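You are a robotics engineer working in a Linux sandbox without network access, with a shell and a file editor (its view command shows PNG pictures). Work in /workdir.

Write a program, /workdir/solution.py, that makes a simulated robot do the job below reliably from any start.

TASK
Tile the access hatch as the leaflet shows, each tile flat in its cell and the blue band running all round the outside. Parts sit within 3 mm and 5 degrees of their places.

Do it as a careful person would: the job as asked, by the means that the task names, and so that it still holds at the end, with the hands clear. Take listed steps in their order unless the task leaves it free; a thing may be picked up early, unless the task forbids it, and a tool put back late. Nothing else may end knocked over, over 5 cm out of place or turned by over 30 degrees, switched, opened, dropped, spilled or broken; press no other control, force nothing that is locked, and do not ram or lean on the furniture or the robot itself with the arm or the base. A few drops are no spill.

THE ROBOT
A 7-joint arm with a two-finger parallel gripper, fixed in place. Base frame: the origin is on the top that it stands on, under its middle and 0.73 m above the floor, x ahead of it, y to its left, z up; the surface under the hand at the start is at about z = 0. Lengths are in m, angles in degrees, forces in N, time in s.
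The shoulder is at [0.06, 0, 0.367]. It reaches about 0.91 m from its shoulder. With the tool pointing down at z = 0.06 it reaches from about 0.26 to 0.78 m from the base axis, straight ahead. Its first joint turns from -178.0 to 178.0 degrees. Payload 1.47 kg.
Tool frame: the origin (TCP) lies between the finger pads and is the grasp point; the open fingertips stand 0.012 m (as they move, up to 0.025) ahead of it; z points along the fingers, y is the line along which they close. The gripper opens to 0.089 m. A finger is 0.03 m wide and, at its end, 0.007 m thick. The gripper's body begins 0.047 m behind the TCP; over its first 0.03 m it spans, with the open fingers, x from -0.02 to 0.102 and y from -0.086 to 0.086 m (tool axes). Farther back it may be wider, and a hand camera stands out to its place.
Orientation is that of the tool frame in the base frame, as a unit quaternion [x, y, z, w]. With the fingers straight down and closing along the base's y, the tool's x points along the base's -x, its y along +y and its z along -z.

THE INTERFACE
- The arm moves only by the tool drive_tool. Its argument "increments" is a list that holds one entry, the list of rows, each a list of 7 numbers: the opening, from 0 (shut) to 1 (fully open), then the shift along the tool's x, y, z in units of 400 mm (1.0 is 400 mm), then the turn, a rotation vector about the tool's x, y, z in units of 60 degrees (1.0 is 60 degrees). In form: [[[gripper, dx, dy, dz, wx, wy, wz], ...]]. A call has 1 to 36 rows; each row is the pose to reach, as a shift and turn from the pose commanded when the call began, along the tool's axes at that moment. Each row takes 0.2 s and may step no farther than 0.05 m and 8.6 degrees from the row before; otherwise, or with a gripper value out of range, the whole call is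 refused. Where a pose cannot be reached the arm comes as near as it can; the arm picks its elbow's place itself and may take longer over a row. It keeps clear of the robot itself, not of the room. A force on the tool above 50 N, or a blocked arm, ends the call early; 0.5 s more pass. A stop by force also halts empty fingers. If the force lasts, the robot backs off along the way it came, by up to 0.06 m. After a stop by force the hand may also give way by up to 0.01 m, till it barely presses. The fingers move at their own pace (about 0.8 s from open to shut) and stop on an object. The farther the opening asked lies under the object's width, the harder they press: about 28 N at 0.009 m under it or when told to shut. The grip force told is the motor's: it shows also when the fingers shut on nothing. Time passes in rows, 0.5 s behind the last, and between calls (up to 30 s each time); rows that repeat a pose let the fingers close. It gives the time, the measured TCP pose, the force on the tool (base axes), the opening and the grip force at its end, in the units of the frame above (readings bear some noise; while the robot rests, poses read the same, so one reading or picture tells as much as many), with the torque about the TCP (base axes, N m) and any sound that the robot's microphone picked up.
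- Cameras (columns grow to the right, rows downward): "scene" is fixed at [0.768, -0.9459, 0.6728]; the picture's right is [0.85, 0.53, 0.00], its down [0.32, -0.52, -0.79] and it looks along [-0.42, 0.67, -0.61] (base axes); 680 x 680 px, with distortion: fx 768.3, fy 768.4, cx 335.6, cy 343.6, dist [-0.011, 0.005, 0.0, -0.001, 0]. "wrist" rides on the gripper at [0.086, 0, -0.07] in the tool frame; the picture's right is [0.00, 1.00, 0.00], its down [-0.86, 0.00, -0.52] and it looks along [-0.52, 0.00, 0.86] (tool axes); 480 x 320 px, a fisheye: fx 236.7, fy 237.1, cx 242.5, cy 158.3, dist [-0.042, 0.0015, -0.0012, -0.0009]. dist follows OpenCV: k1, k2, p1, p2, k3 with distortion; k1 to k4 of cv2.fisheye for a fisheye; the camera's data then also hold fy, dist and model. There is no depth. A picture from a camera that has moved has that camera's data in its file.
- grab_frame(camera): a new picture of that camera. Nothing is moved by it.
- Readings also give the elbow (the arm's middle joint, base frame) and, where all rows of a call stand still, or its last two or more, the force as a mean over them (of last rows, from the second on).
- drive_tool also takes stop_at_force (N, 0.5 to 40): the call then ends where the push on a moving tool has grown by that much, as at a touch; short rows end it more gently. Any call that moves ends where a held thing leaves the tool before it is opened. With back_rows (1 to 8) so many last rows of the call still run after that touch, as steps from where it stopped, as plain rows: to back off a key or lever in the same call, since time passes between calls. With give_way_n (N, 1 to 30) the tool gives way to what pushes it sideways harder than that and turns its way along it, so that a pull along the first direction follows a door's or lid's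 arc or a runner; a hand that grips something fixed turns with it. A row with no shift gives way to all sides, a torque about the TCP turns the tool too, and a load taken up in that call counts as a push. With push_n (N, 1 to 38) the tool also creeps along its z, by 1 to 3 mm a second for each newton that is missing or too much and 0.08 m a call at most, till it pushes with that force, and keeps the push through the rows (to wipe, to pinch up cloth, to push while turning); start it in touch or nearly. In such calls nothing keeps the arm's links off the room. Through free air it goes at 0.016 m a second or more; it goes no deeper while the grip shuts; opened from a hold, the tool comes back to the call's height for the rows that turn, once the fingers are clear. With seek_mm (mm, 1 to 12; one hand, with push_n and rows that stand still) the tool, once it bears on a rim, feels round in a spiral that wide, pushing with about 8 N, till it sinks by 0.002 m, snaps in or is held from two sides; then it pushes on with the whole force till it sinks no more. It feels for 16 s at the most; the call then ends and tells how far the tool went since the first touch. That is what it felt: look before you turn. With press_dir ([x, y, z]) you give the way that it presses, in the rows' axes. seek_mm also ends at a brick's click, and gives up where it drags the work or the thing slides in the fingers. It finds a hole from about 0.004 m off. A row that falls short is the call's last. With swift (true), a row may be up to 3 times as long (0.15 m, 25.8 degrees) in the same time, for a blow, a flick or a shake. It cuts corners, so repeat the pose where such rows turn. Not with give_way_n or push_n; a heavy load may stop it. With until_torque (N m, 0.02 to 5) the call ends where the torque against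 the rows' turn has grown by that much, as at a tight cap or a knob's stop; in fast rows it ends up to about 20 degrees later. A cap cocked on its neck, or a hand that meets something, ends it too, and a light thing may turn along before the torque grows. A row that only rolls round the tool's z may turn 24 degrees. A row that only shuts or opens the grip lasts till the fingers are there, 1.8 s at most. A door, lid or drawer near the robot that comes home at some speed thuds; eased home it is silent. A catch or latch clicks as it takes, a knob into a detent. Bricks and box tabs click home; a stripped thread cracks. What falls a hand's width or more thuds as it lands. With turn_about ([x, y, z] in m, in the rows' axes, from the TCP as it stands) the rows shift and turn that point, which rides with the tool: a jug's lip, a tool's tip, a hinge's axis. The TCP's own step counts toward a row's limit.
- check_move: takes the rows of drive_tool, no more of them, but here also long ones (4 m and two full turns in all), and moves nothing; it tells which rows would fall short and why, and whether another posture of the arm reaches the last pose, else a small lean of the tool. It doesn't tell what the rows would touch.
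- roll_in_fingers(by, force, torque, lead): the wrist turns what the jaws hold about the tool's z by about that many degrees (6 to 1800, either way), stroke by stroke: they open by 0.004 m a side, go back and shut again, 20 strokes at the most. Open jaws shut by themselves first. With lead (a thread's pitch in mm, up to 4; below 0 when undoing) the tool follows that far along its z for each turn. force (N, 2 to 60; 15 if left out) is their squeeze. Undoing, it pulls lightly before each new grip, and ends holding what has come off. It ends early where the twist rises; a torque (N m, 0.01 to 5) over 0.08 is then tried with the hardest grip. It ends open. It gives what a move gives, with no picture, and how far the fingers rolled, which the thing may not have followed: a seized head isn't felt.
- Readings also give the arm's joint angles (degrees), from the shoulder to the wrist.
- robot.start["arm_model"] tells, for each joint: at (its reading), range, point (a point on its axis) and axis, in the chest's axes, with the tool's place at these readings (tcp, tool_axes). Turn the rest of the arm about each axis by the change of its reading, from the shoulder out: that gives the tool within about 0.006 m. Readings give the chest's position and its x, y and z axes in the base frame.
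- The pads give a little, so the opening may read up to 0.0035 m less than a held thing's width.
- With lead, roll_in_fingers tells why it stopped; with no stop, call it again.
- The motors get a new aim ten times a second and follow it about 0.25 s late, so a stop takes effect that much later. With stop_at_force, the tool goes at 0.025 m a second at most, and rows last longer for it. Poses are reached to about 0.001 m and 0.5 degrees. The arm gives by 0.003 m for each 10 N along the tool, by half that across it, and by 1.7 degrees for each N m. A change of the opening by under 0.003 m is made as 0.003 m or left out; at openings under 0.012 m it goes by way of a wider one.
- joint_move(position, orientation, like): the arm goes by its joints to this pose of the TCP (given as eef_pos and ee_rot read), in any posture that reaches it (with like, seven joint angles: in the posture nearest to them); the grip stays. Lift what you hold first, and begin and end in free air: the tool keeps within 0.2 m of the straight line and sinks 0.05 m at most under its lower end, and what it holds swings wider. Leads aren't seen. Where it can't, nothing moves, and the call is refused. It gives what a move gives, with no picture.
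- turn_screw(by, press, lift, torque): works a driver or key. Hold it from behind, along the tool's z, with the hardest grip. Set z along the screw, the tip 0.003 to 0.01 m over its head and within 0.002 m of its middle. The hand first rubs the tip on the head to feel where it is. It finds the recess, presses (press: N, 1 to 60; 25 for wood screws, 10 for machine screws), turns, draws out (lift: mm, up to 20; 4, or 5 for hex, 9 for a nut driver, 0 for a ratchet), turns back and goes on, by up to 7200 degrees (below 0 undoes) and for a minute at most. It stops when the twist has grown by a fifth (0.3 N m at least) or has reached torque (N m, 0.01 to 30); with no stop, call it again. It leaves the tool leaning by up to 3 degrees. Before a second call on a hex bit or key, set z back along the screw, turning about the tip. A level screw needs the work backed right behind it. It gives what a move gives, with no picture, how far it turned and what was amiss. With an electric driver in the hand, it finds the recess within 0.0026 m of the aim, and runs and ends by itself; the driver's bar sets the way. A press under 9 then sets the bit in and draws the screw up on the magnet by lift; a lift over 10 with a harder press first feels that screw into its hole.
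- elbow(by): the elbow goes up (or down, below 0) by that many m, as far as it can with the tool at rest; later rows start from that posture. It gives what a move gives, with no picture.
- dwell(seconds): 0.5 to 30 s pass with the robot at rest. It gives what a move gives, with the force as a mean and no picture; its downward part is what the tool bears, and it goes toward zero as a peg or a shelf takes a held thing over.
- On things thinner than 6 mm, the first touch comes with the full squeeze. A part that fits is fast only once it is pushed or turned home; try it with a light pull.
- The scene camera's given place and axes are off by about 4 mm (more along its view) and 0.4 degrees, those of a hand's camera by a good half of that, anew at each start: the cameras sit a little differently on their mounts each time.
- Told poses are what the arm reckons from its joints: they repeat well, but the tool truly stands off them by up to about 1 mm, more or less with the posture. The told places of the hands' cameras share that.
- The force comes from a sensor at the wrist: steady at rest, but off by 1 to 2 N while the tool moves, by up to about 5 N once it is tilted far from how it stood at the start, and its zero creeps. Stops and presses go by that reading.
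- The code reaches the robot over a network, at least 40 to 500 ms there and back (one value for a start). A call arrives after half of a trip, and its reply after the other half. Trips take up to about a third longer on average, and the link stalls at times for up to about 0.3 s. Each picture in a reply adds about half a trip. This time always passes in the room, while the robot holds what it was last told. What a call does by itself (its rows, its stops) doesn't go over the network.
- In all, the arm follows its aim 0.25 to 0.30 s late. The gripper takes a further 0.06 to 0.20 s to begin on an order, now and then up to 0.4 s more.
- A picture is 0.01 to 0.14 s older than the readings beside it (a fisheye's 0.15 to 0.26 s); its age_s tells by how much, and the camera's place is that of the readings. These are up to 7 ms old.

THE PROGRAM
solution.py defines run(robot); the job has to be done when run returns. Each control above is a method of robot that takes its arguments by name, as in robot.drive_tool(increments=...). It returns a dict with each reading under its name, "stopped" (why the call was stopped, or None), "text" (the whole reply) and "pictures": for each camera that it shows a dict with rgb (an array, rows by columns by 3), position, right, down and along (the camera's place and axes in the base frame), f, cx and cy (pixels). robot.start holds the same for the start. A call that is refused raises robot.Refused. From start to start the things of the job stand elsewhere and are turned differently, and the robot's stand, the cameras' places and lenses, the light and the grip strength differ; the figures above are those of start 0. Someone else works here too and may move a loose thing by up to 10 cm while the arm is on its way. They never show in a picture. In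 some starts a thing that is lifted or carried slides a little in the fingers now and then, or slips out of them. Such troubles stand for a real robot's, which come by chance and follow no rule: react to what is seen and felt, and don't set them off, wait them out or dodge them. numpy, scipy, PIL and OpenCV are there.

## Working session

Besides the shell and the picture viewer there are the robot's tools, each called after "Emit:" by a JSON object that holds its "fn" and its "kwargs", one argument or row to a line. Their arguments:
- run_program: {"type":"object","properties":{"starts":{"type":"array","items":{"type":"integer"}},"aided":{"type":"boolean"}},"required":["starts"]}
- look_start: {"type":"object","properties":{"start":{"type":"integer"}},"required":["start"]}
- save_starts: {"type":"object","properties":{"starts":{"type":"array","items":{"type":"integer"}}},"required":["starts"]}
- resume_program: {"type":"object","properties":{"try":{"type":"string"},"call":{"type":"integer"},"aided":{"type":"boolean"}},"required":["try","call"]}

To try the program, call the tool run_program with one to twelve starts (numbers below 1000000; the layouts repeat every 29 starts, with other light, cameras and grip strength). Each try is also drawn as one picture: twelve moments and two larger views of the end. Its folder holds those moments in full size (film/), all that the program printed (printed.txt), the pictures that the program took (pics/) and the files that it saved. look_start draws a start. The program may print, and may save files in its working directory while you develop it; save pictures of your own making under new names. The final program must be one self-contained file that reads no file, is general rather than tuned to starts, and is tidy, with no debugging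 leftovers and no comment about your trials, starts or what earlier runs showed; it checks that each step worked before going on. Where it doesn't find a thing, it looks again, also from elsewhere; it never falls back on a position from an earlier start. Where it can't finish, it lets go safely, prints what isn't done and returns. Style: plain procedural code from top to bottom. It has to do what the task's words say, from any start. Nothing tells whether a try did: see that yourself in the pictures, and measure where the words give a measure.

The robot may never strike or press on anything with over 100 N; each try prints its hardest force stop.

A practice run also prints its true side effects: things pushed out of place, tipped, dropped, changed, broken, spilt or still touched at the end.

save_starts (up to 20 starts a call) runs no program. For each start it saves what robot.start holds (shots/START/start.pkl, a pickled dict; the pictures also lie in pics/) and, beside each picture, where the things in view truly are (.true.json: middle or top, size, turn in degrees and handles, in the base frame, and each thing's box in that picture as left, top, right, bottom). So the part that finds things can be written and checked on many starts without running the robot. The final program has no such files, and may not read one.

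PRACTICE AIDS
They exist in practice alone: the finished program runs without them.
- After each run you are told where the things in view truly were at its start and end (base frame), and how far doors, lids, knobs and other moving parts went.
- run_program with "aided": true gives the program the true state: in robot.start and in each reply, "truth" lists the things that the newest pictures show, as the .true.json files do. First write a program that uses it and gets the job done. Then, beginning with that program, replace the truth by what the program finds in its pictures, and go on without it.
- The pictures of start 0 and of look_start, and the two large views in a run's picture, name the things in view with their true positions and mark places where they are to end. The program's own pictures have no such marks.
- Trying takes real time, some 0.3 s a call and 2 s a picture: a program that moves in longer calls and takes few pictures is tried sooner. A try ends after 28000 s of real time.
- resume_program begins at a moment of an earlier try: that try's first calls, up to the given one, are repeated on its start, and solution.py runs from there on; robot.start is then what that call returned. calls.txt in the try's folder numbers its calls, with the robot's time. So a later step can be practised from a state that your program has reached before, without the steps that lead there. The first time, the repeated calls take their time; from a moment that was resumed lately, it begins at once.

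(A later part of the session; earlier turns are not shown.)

View /workdir/pics/m0.png

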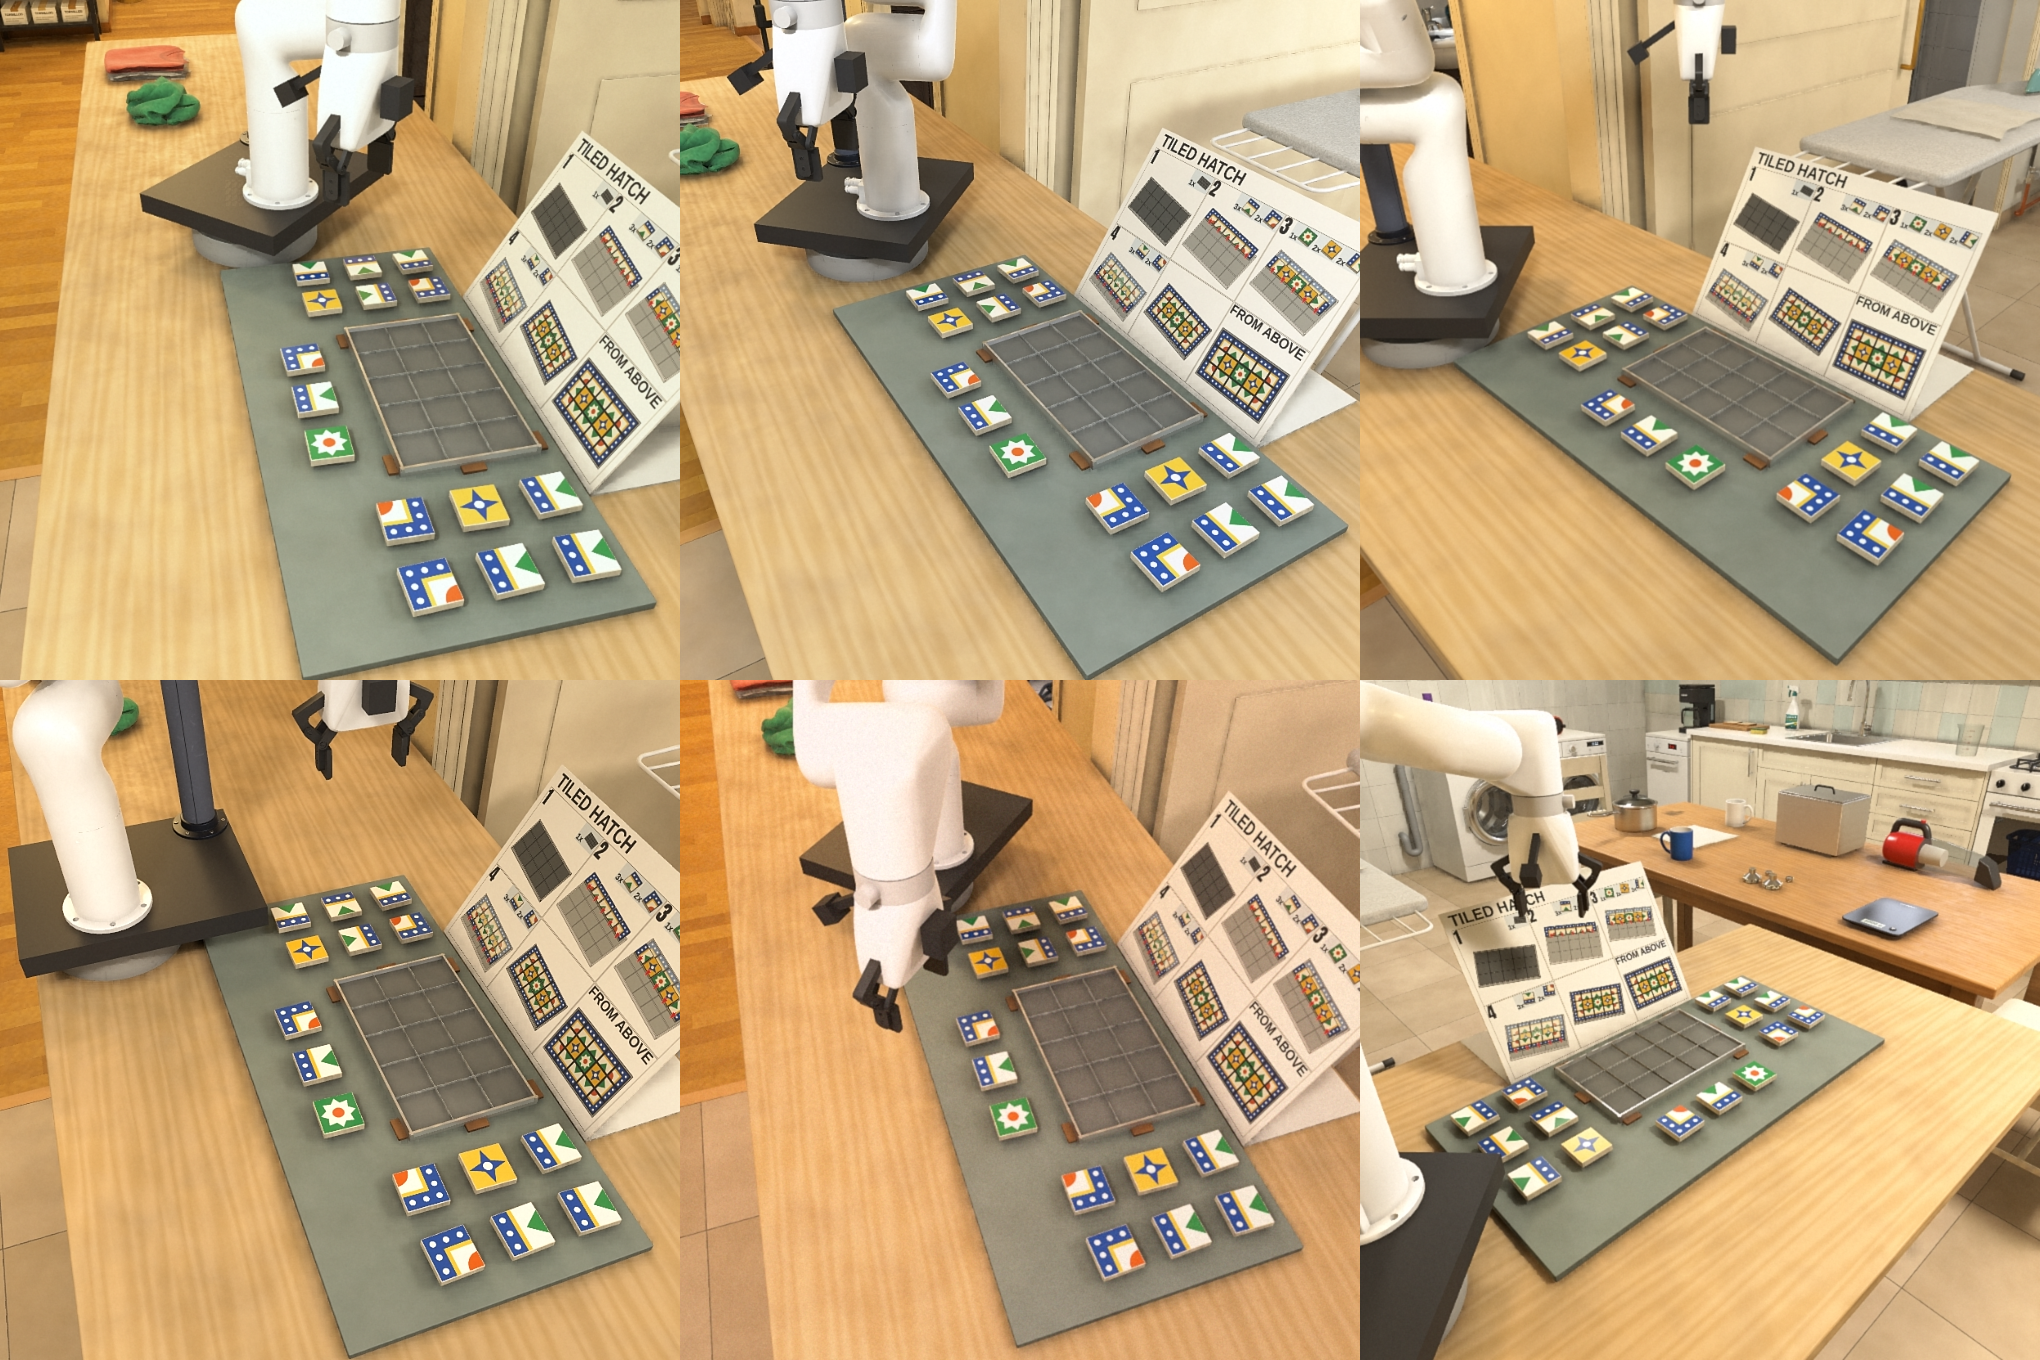

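View /workdir/pics/m6.png

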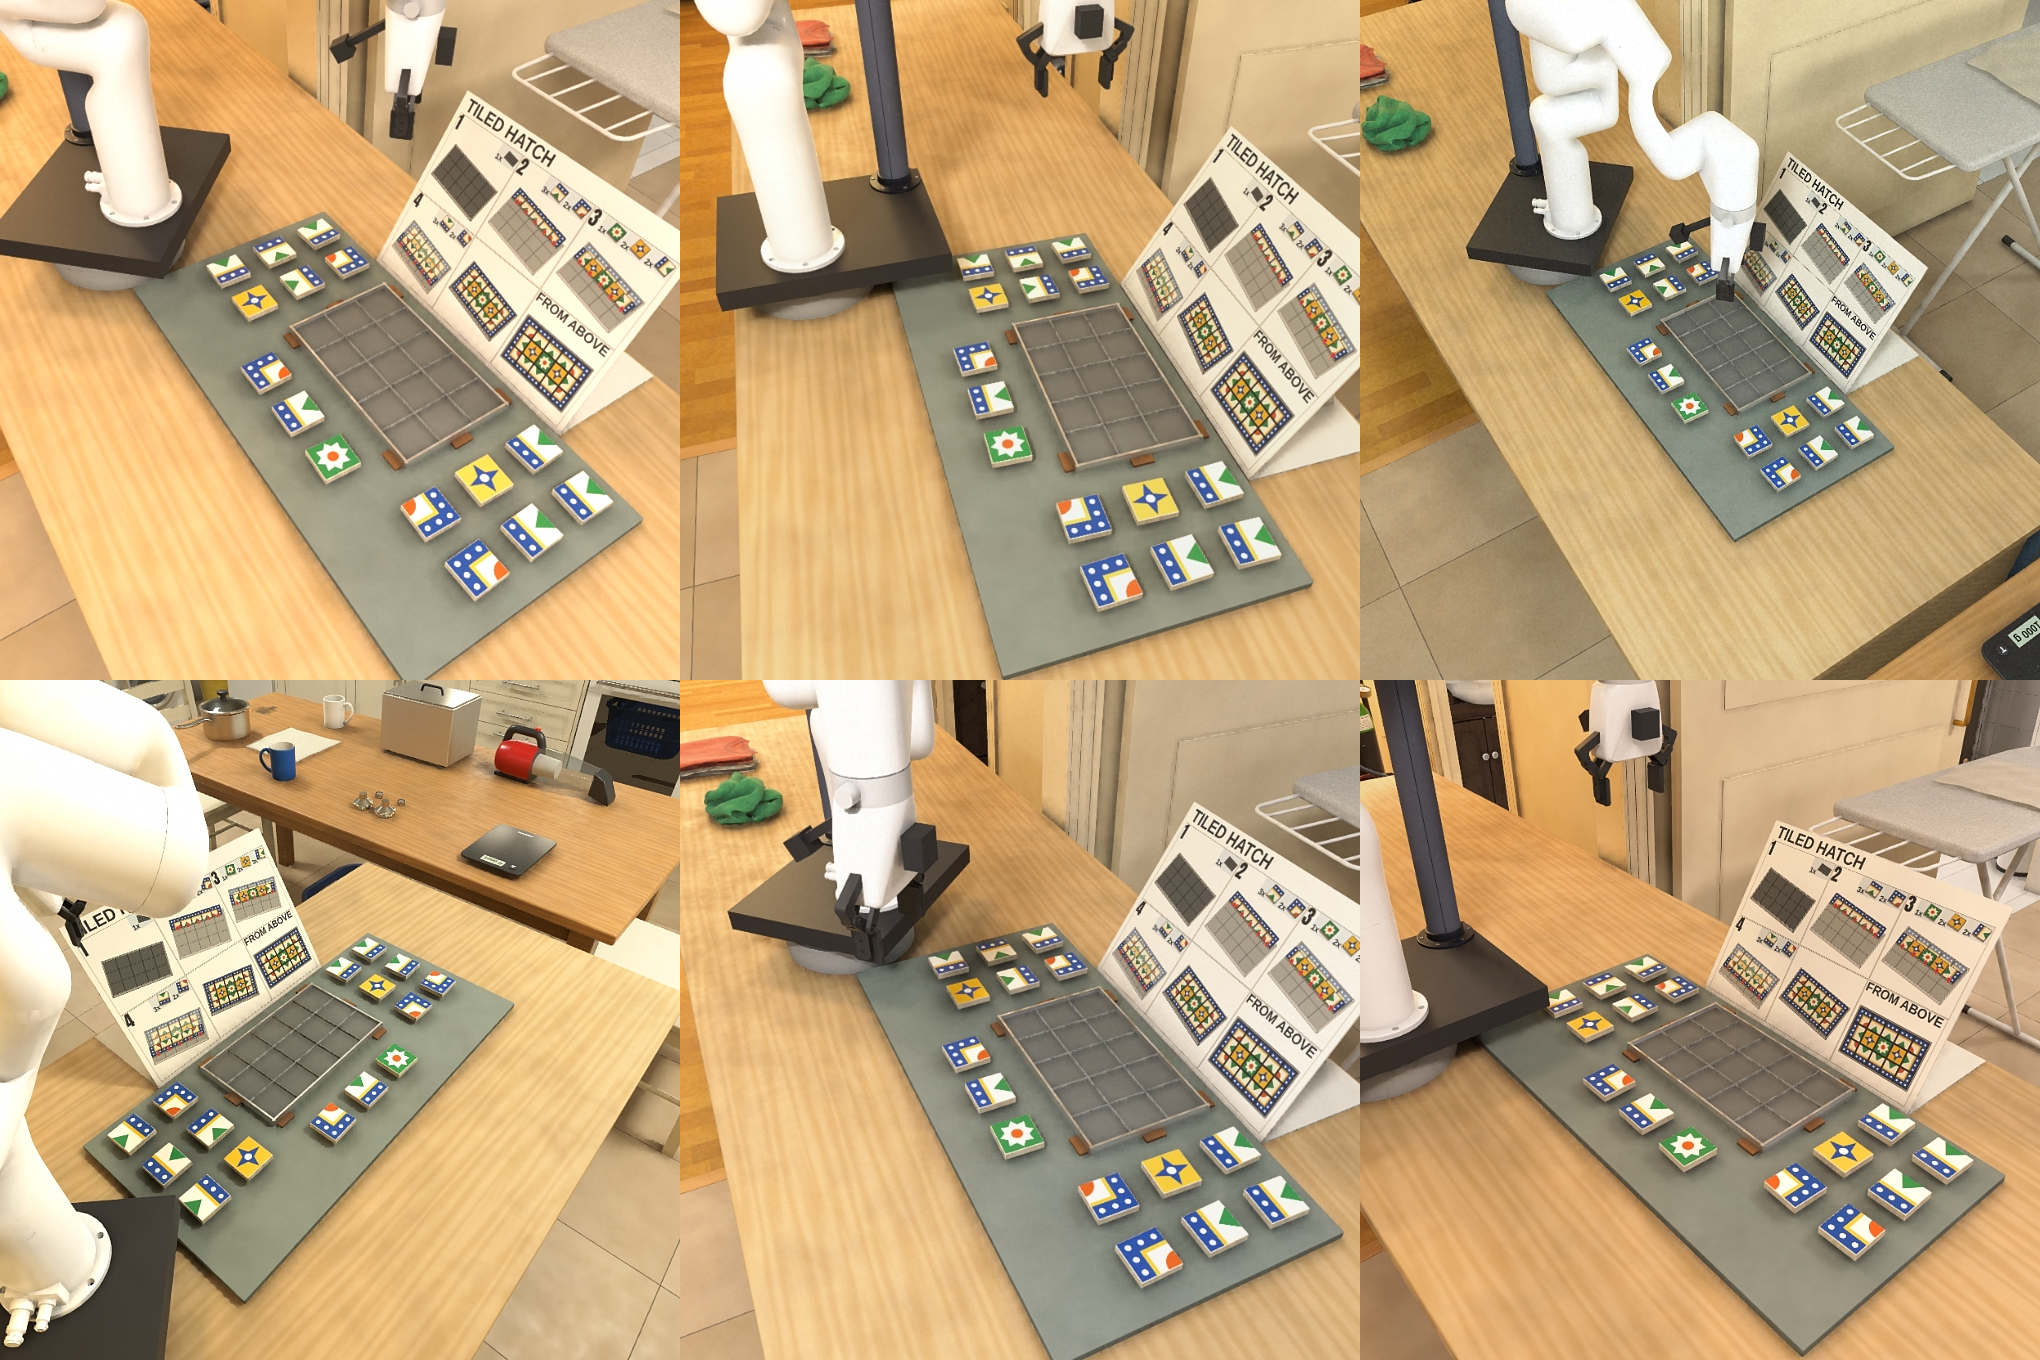

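View /workdir/pics/m18.png

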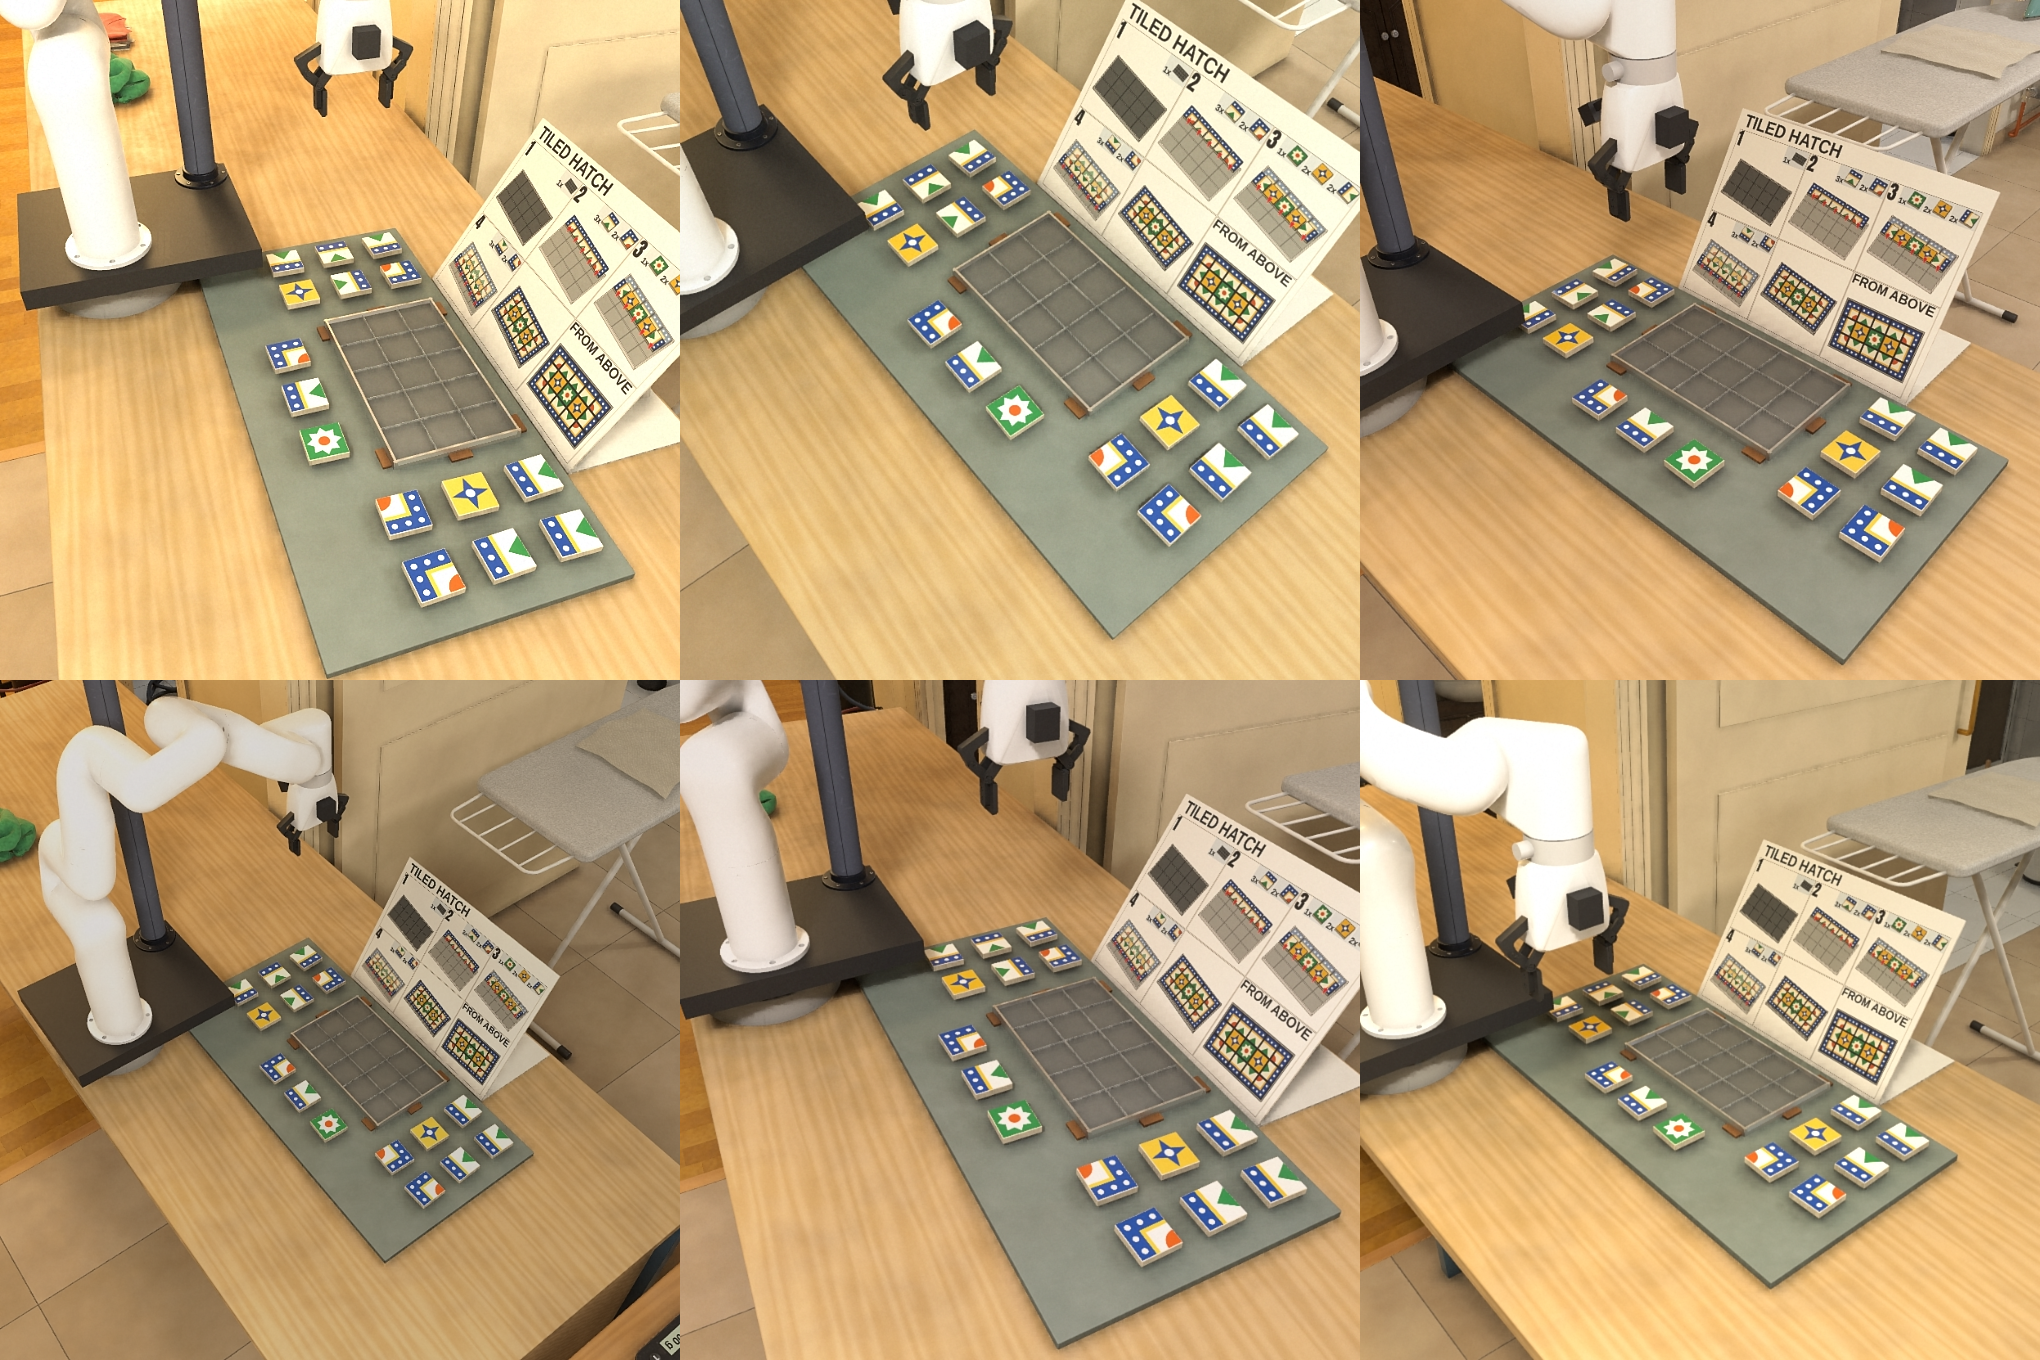

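```bash
cd /workdir; python3 -c "
import pickle,json,numpy as np,cv2
for s in range(40):
    d=pickle.load(open(f'shots/{s}/start.pkl','rb'))
    t=json.load(open(f'shots/{s}/pics/000_scene.true.json'))['things']
    w=json.load(open(f'shots/{s}/pics/000_wrist.true.json'))['things']
    oth={}
    for x in t+w:
        if not x['name'].endswith(' tile'): oth[x['name']]=(x['centre'],x['yaw'])
    T=[x for x in t if x['name'].endswith(' tile')]
    r=[np.hypot(*x['centre'][:2]) for x in T]
    print(s,oth,'r %.3f %.3f'%(min(r),max(r)), set(x['centre'][2] for x in T), [x['yaw'] for x in T][:6], len([x for x in w if x['name'].endswith(' tile')]))
print(json.dumps([x for x in json.load(open('shots/3/pics/000_scene.true.json'))['things'] if not x['name'].endswith(' tile')]))
print(json.dumps([x for x in json.load(open('shots/2/pics/000_scene.true.json'))['things'] if not x['name'].endswith(' tile')]))
"
```

```text
0 {'tile hatch job board': ([0.414, -0.265, 0.009], -45.0)} r 0.191 0.815 {0.023} [-135.0, 46.0, -137.0, 47.0, -45.0, 137.0] 15
1 {'tile hatch job board': ([0.414, -0.336, 0.009], -45.0)} r 0.230 0.851 {0.023} [-135.0, 46.0, -137.0, 47.0, -45.0, 137.0] 15
2 {'leaflet': ([0.648, -0.031, 0.133], -45.0)} r 0.214 0.830 {0.023} [-135.0, 46.0, -137.0, 47.0, -45.0, 137.0] 15
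3 {'hatch panel': ([0.38, 0.37, 0.019], 0.0)} r 0.277 0.807 {0.023} [-90.0, 91.0, -92.0, 92.0, 0.0, -178.0] 15
4 {'tile hatch job board': ([0.414, -0.265, 0.009], -45.0)} r 0.191 0.815 {0.023} [-135.0, 46.0, -137.0, 47.0, -45.0, 137.0] 15
5 {'leaflet': ([0.613, -0.137, 0.133], -45.0)} r 0.230 0.851 {0.023} [-135.0, 46.0, -137.0, 47.0, -45.0, 137.0] 15
6 {'leaflet': ([0.648, -0.031, 0.133], -45.0)} r 0.214 0.830 {0.023} [-135.0, 46.0, -137.0, 47.0, -45.0, 137.0] 15
7 {'leaflet': ([0.38, 0.587, 0.133], 0.0)} r 0.277 0.807 {0.023} [-90.0, 91.0, -92.0, 92.0, 0.0, -178.0] 15
8 {'hatch panel': ([0.46, -0.219, 0.019], -45.0)} r 0.191 0.815 {0.023} [-135.0, 46.0, -137.0, 47.0, -45.0, 137.0] 15
9 {'leaflet': ([0.613, -0.137, 0.133], -45.0)} r 0.230 0.851 {0.023} [-135.0, 46.0, -137.0, 47.0, -45.0, 137.0] 15
10 {'tile hatch job board': ([0.449, -0.23, 0.009], -45.0)} r 0.214 0.830 {0.023} [-135.0, 46.0, -137.0, 47.0, -45.0, 137.0] 15
11 {'leaflet': ([0.38, 0.587, 0.133], 0.0)} r 0.277 0.807 {0.023} [-90.0, 91.0, -92.0, 92.0, 0.0, -178.0] 15
12 {'leaflet': ([0.613, -0.066, 0.133], -45.0)} r 0.191 0.815 {0.023} [-135.0, 46.0, -137.0, 47.0, -45.0, 137.0] 15
13 {'leaflet': ([0.613, -0.137, 0.133], -45.0)} r 0.230 0.851 {0.023} [-135.0, 46.0, -137.0, 47.0, -45.0, 137.0] 15
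14 {'leaflet': ([0.648, -0.031, 0.133], -45.0)} r 0.214 0.830 {0.023} [-135.0, 46.0, -137.0, 47.0, -45.0, 137.0] 15
15 {'tile hatch job board': ([0.38, 0.305, 0.009], 0.0)} r 0.277 0.807 {0.023} [-90.0, 91.0, -92.0, 92.0, 0.0, -178.0] 15
16 {'leaflet': ([0.648, -0.031, 0.133], -45.0)} r 0.214 0.830 {0.023} [-135.0, 46.0, -137.0, 47.0, -45.0, 137.0] 15
17 {'leaflet': ([0.38, 0.587, 0.133], 0.0)} r 0.277 0.807 {0.023} [-90.0, 91.0, -92.0, 92.0, 0.0, -178.0] 15
18 {'hatch panel': ([0.38, 0.37, 0.019], 0.0)} r 0.277 0.807 {0.023} [-90.0, 91.0, -92.0, 92.0, 0.0, -178.0] 15
19 {'hatch panel': ([0.38, 0.37, 0.019], 0.0)} r 0.277 0.807 {0.023} [-90.0, 91.0, -92.0, 92.0, 0.0, -178.0] 15
20 {'hatch panel': ([0.38, 0.37, 0.019], 0.0)} r 0.277 0.807 {0.023} [-90.0, 91.0, -92.0, 92.0, 0.0, -178.0] 15
21 {'leaflet': ([0.38, 0.587, 0.133], 0.0)} r 0.277 0.807 {0.023} [-90.0, 91.0, -92.0, 92.0, 0.0, -178.0] 15
22 {'hatch panel': ([0.38, 0.37, 0.019], 0.0)} r 0.277 0.807 {0.023} [-90.0, 91.0, -92.0, 92.0, 0.0, -178.0] 15
23 {'tile hatch job board': ([0.38, 0.305, 0.009], 0.0)} r 0.277 0.807 {0.023} [-90.0, 91.0, -92.0, 92.0, 0.0, -178.0] 15
24 {'leaflet': ([0.38, 0.587, 0.133], 0.0)} r 0.277 0.807 {0.023} [-90.0, 91.0, -92.0, 92.0, 0.0, -178.0] 15
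25 {'hatch panel': ([0.38, 0.37, 0.019], 0.0)} r 0.277 0.807 {0.023} [-90.0, 91.0, -92.0, 92.0, 0.0, -178.0] 15
26 {'hatch panel': ([0.38, 0.37, 0.019], 0.0)} r 0.277 0.807 {0.023} [-90.0, 91.0, -92.0, 92.0, 0.0, -178.0] 15
27 {'hatch panel': ([0.38, 0.37, 0.019], 0.0)} r 0.277 0.807 {0.023} [-90.0, 91.0, -92.0, 92.0, 0.0, -178.0] 15
28 {'tile hatch job board': ([0.38, 0.305, 0.009], 0.0)} r 0.277 0.807 {0.023} [-90.0, 91.0, -92.0, 92.0, 0.0, -178.0] 15
29 {'leaflet': ([0.613, -0.066, 0.133], -45.0)} r 0.191 0.815 {0.023} [-135.0, 46.0, -137.0, 47.0, -45.0, 137.0] 15
30 {'tile hatch job board': ([0.414, -0.336, 0.009], -45.0)} r 0.230 0.851 {0.023} [-135.0, 46.0, -137.0, 47.0, -45.0, 137.0] 15
31 {'tile hatch job board': ([0.449, -0.23, 0.009], -45.0)} r 0.214 0.830 {0.023} [-135.0, 46.0, -137.0, 47.0, -45.0, 137.0] 15
32 {} r 0.277 0.807 {0.023} [-90.0, 91.0, -92.0, 92.0, 0.0, -178.0] 15
33 {'leaflet': ([0.613, -0.066, 0.133], -45.0)} r 0.191 0.815 {0.023} [-135.0, 46.0, -137.0, 47.0, -45.0, 137.0] 15
34 {'tile hatch job board': ([0.414, -0.336, 0.009], -45.0)} r 0.230 0.851 {0.023} [-135.0, 46.0, -137.0, 47.0, -45.0, 137.0] 15
35 {'tile hatch job board': ([0.449, -0.23, 0.009], -45.0)} r 0.214 0.830 {0.023} [-135.0, 46.0, -137.0, 47.0, -45.0, 137.0] 15
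36 {'tile hatch job board': ([0.38, 0.305, 0.009], 0.0)} r 0.277 0.807 {0.023} [-90.0, 91.0, -92.0, 92.0, 0.0, -178.0] 15
37 {'leaflet': ([0.613, -0.066, 0.133], -45.0)} r 0.191 0.815 {0.023} [-135.0, 46.0, -137.0, 47.0, -45.0, 137.0] 15
38 {'tile hatch job board': ([0.414, -0.336, 0.009], -45.0)} r 0.230 0.851 {0.023} [-135.0, 46.0, -137.0, 47.0, -45.0, 137.0] 15
39 {'tile hatch job board': ([0.449, -0.23, 0.009], -45.0)} r 0.214 0.830 {0.023} [-135.0, 46.0, -137.0, 47.0, -45.0, 137.0] 15
[{"name": "hatch panel", "centre": [0.38, 0.37, 0.019], "size": [0.288, 0.176, 0.013], "yaw": 0.0, "tilt": 0, "foot_top_z": [0.012, 0.025], "box": [333, 273, 538, 462]}]
[{"name": "leaflet", "centre": [0.648, -0.031, 0.133], "size": [0.42, 0.193, 0.265], "yaw": -45.0, "tilt": 0, "foot_top_z": [0.0, 0.265], "box": [331, 146, 639, 423]}]
```

```bash
cd /workdir; python3 -c "
import pickle,json,numpy as np,cv2
im=pickle.load(open('shots/6/start.pkl','rb'))['pictures']['scene']['rgb']
cv2.imwrite('pics/z1.png',cv2.resize(im[80:480,270:680,::-1],None,fx=3.5,fy=3.5,interpolation=cv2.INTER_CUBIC))
ims=[pickle.load(open(f'shots/{s}/start.pkl','rb'))['pictures']['wrist']['rgb'] for s in range(12)]
m=np.vstack([np.hstack(ims[i:i+4]) for i in (0,4,8)])
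cv2.imwrite('pics/w0.png',m[...,::-1])
"
```

```text
(no output)
```

View /workdir/pics/z1.png

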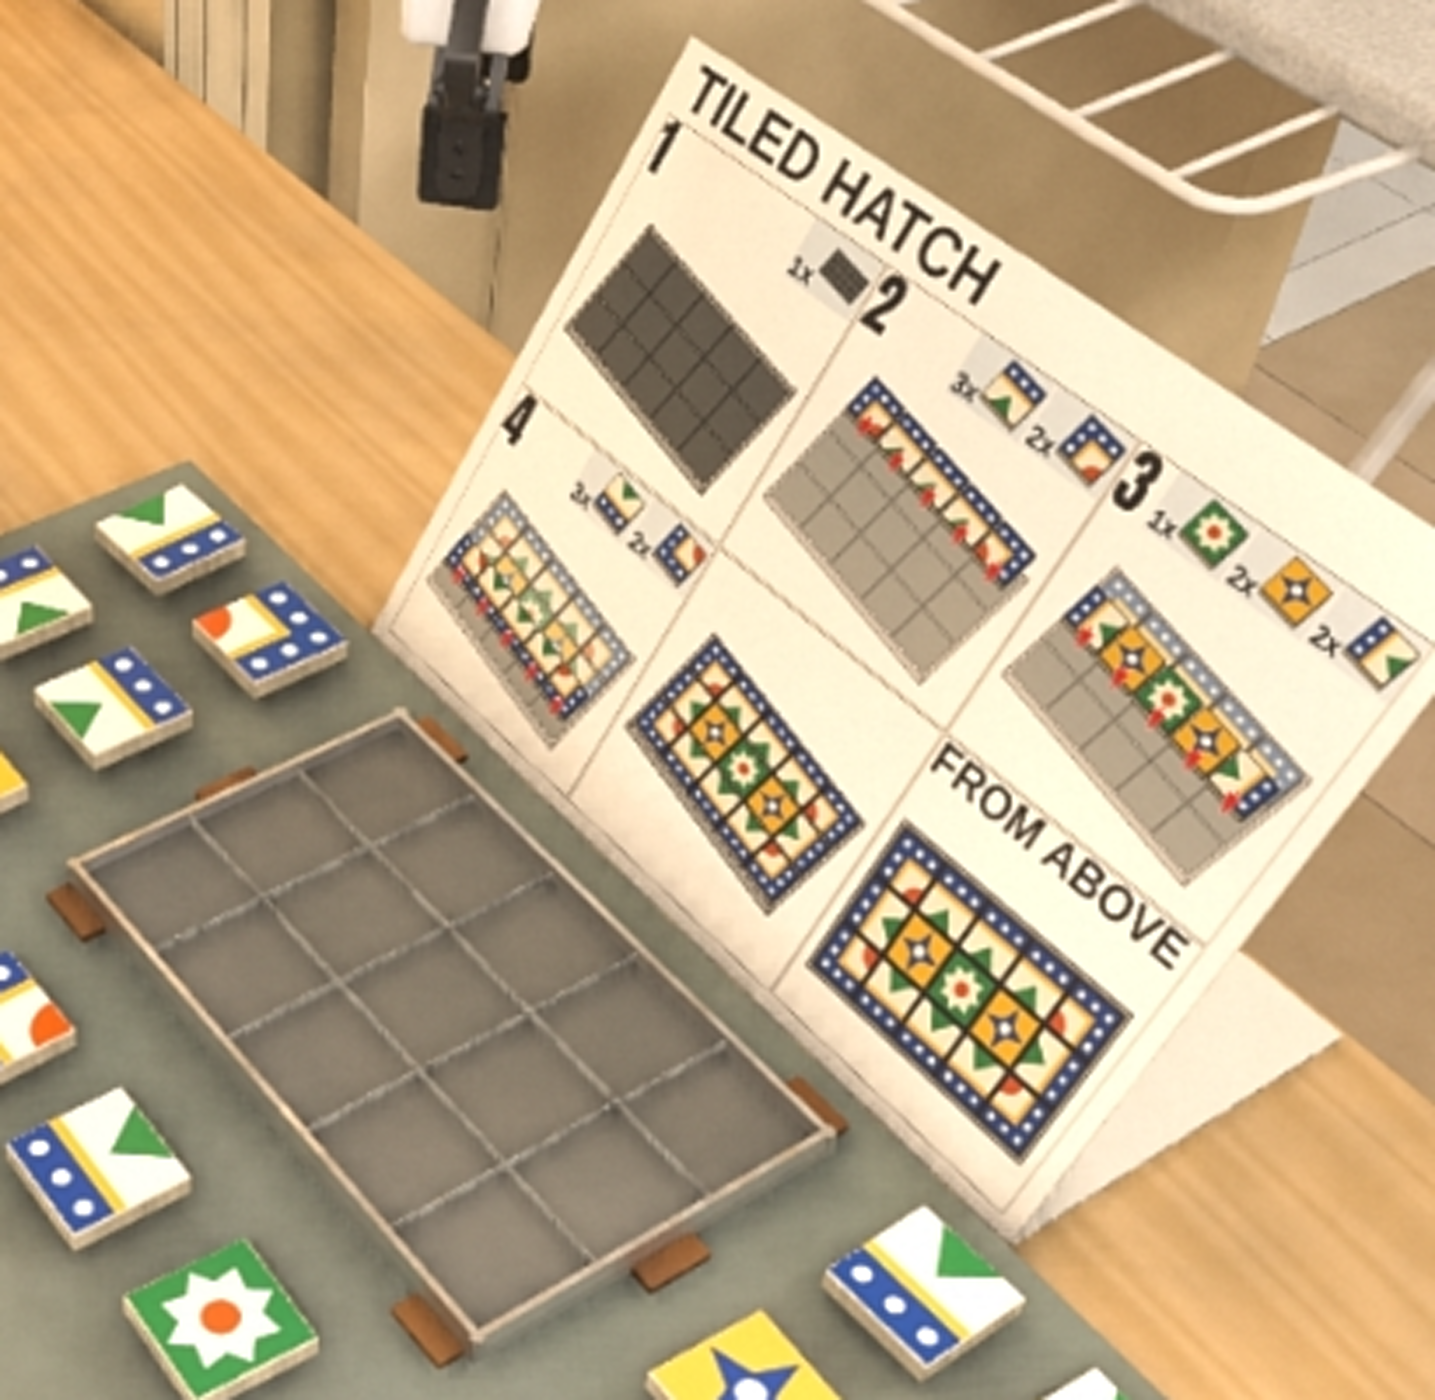

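View /workdir/pics/w0.png

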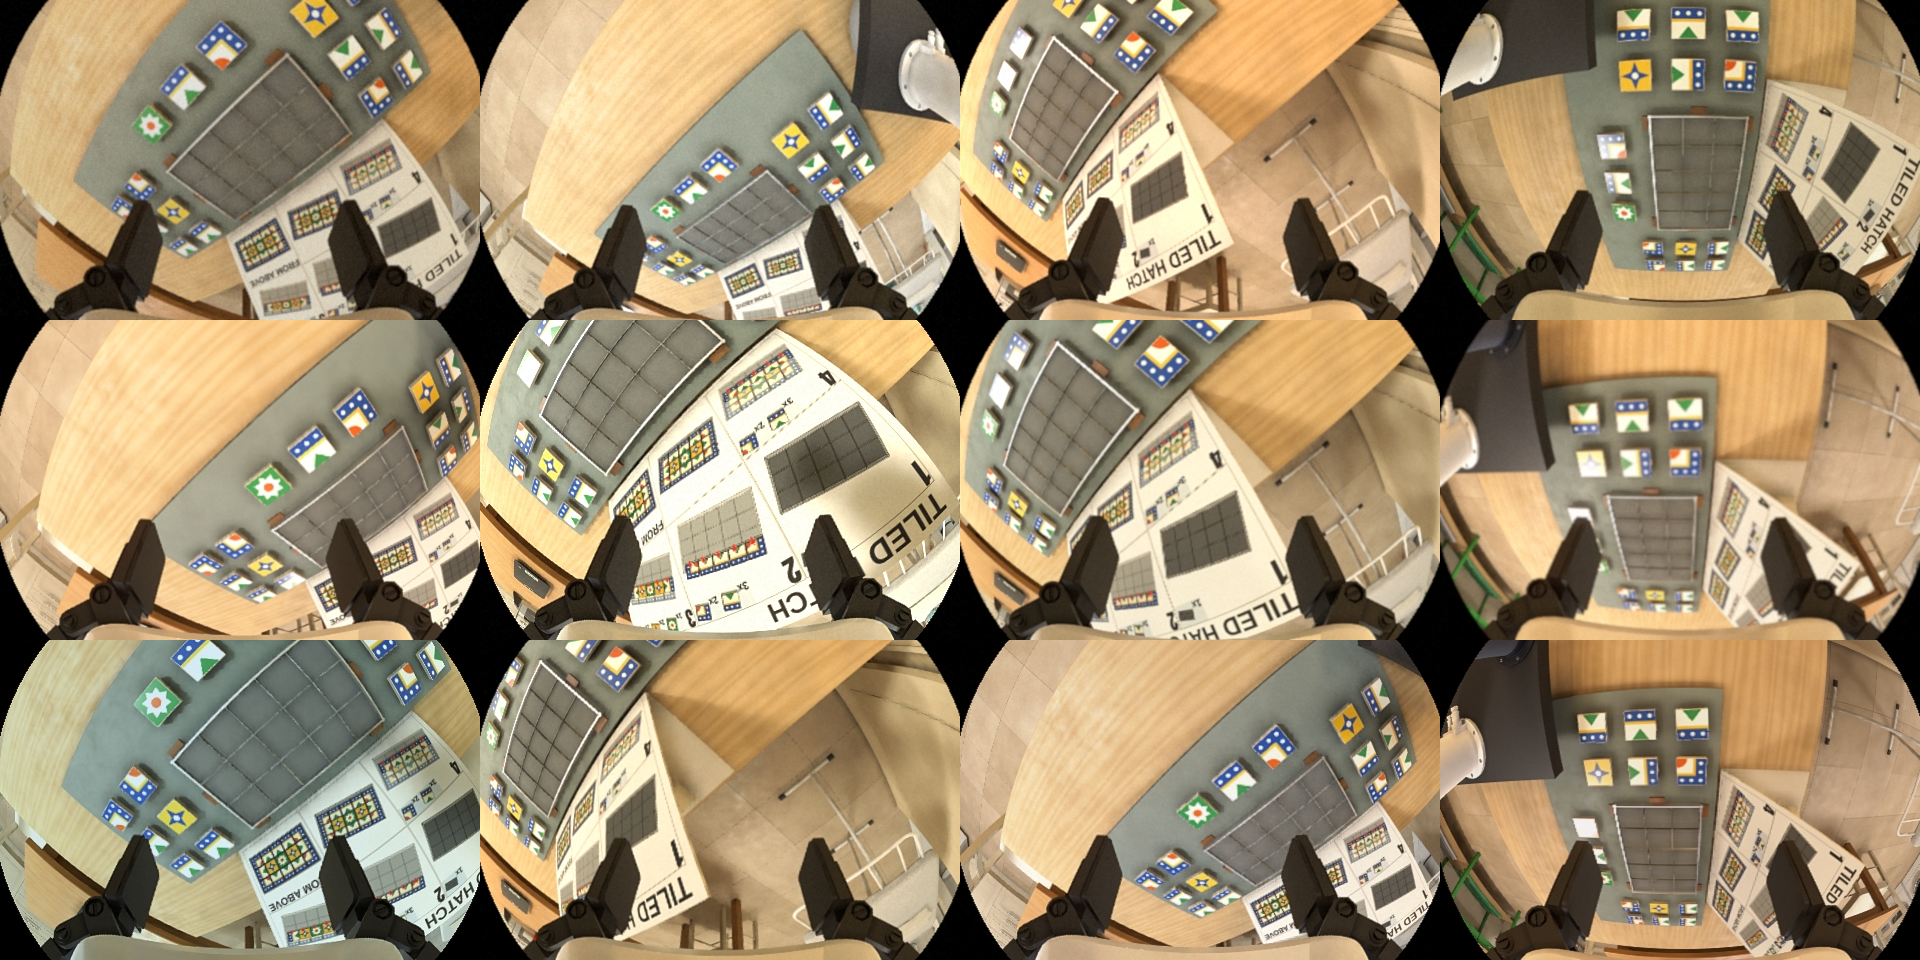

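Emit:
{"fn": "look_start", "kwargs": {
  "start": 3
}}

```text
t: 0.0
eef_pos: [0.1768, 0.3413, 0.3295]
ee_rot: [0.0, 1.0, 0.0, 0.0]
ft_force: [0.0, 0.0, 0.0]
moment: [0.0, 0.0, 0.0]
grip_width: 0.0887
grasp_force: 0.1
joint angles: [63.8, -21.3, 6.6, 137.6, 2.7, 63.6, -111.2]
elbow: [0.029, -0.0492, 0.659]
chest position: [0.0, 0.0, 0.3671]
chest axes: [[1.0, 0.0004, 0.0], [-0.0004, 1.0, 0.0], [0.0, 0.0, 1.0]]
pictures: runs/003_start3/pics/000_scene.png, runs/003_start3/pics/000_wrist.png
```

View /workdir/runs/003_start3/pics/000_scene.png

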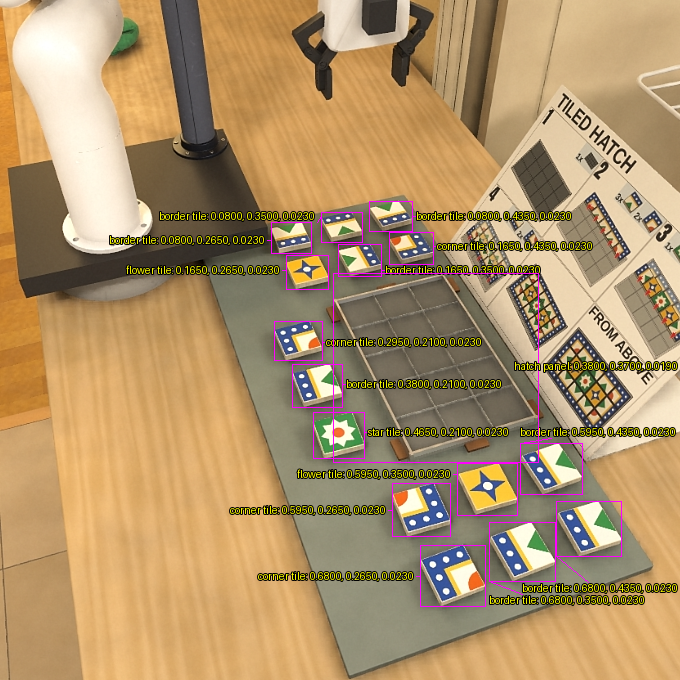

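```bash
cd /workdir; python3 -c "
import json
for x in json.load(open('shots/3/pics/000_scene.true.json'))['things']: print(x)
"; ls runs runs/*; which gcc g++; pip list 2>/dev/null
```

```text
{'name': 'corner tile', 'centre': [0.165, 0.435, 0.023], 'size': [0.052, 0.052, 0.01], 'yaw': -90.0, 'tilt': 0, 'foot_top_z': [0.018, 0.028], 'box': [389, 232, 433, 264]}
{'name': 'corner tile', 'centre': [0.295, 0.21, 0.023], 'size': [0.052, 0.052, 0.01], 'yaw': 91.0, 'tilt': 0, 'foot_top_z': [0.018, 0.028], 'box': [274, 321, 322, 360]}
{'name': 'corner tile', 'centre': [0.595, 0.265, 0.023], 'size': [0.052, 0.052, 0.01], 'yaw': -92.0, 'tilt': 0, 'foot_top_z': [0.018, 0.028], 'box': [392, 483, 450, 536]}
{'name': 'corner tile', 'centre': [0.68, 0.265, 0.023], 'size': [0.052, 0.052, 0.01], 'yaw': 92.0, 'tilt': 0, 'foot_top_z': [0.018, 0.028], 'box': [420, 545, 485, 606]}
{'name': 'border tile', 'centre': [0.165, 0.35, 0.023], 'size': [0.052, 0.052, 0.01], 'yaw': 0.0, 'tilt': 0, 'foot_top_z': [0.018, 0.028], 'box': [338, 244, 381, 276]}
{'name': 'border tile', 'centre': [0.595, 0.435, 0.023], 'size': [0.052, 0.052, 0.01], 'yaw': -178.0, 'tilt': 0, 'foot_top_z': [0.018, 0.028], 'box': [520, 443, 582, 494]}
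{'name': 'border tile', 'centre': [0.08, 0.435, 0.023], 'size': [0.052, 0.052, 0.01], 'yaw': -87.0, 'tilt': 0, 'foot_top_z': [0.018, 0.028], 'box': [369, 201, 412, 231]}
{'name': 'border tile', 'centre': [0.68, 0.435, 0.023], 'size': [0.052, 0.052, 0.01], 'yaw': 178.0, 'tilt': 0, 'foot_top_z': [0.018, 0.028], 'box': [556, 501, 621, 556]}
{'name': 'border tile', 'centre': [0.08, 0.35, 0.023], 'size': [0.052, 0.052, 0.01], 'yaw': 90.0, 'tilt': 0, 'foot_top_z': [0.018, 0.028], 'box': [321, 212, 362, 242]}
{'name': 'border tile', 'centre': [0.38, 0.21, 0.023], 'size': [0.052, 0.052, 0.01], 'yaw': 179.0, 'tilt': 0, 'foot_top_z': [0.018, 0.028], 'box': [292, 364, 342, 407]}
{'name': 'border tile', 'centre': [0.08, 0.265, 0.023], 'size': [0.052, 0.052, 0.01], 'yaw': -92.0, 'tilt': 0, 'foot_top_z': [0.018, 0.028], 'box': [271, 222, 311, 253]}
{'name': 'border tile', 'centre': [0.68, 0.35, 0.023], 'size': [0.052, 0.052, 0.01], 'yaw': -178.0, 'tilt': 0, 'foot_top_z': [0.018, 0.028], 'box': [489, 522, 555, 581]}
{'name': 'flower tile', 'centre': [0.595, 0.35, 0.023], 'size': [0.052, 0.052, 0.01], 'yaw': -92.0, 'tilt': 0, 'foot_top_z': [0.018, 0.028], 'box': [457, 463, 517, 515]}
{'name': 'flower tile', 'centre': [0.165, 0.265, 0.023], 'size': [0.052, 0.052, 0.01], 'yaw': -90.0, 'tilt': 0, 'foot_top_z': [0.018, 0.028], 'box': [286, 255, 328, 289]}
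{'name': 'star tile', 'centre': [0.465, 0.21, 0.023], 'size': [0.052, 0.052, 0.01], 'yaw': 178.0, 'tilt': 0, 'foot_top_z': [0.018, 0.028], 'box': [313, 412, 364, 458]}
{'name': 'hatch panel', 'centre': [0.38, 0.37, 0.019], 'size': [0.288, 0.176, 0.013], 'yaw': 0.0, 'tilt': 0, 'foot_top_z': [0.012, 0.025], 'box': [333, 273, 538, 462]}
runs:
003_start3

runs/003_start3:
picswhich: no gcc in (/usr/local/sbin:/usr/local/bin:/usr/sbin:/usr/bin:/sbin:/bin)
which: no g++ in (/usr/local/sbin:/usr/local/bin:/usr/sbin:/usr/bin:/sbin:/bin)
```

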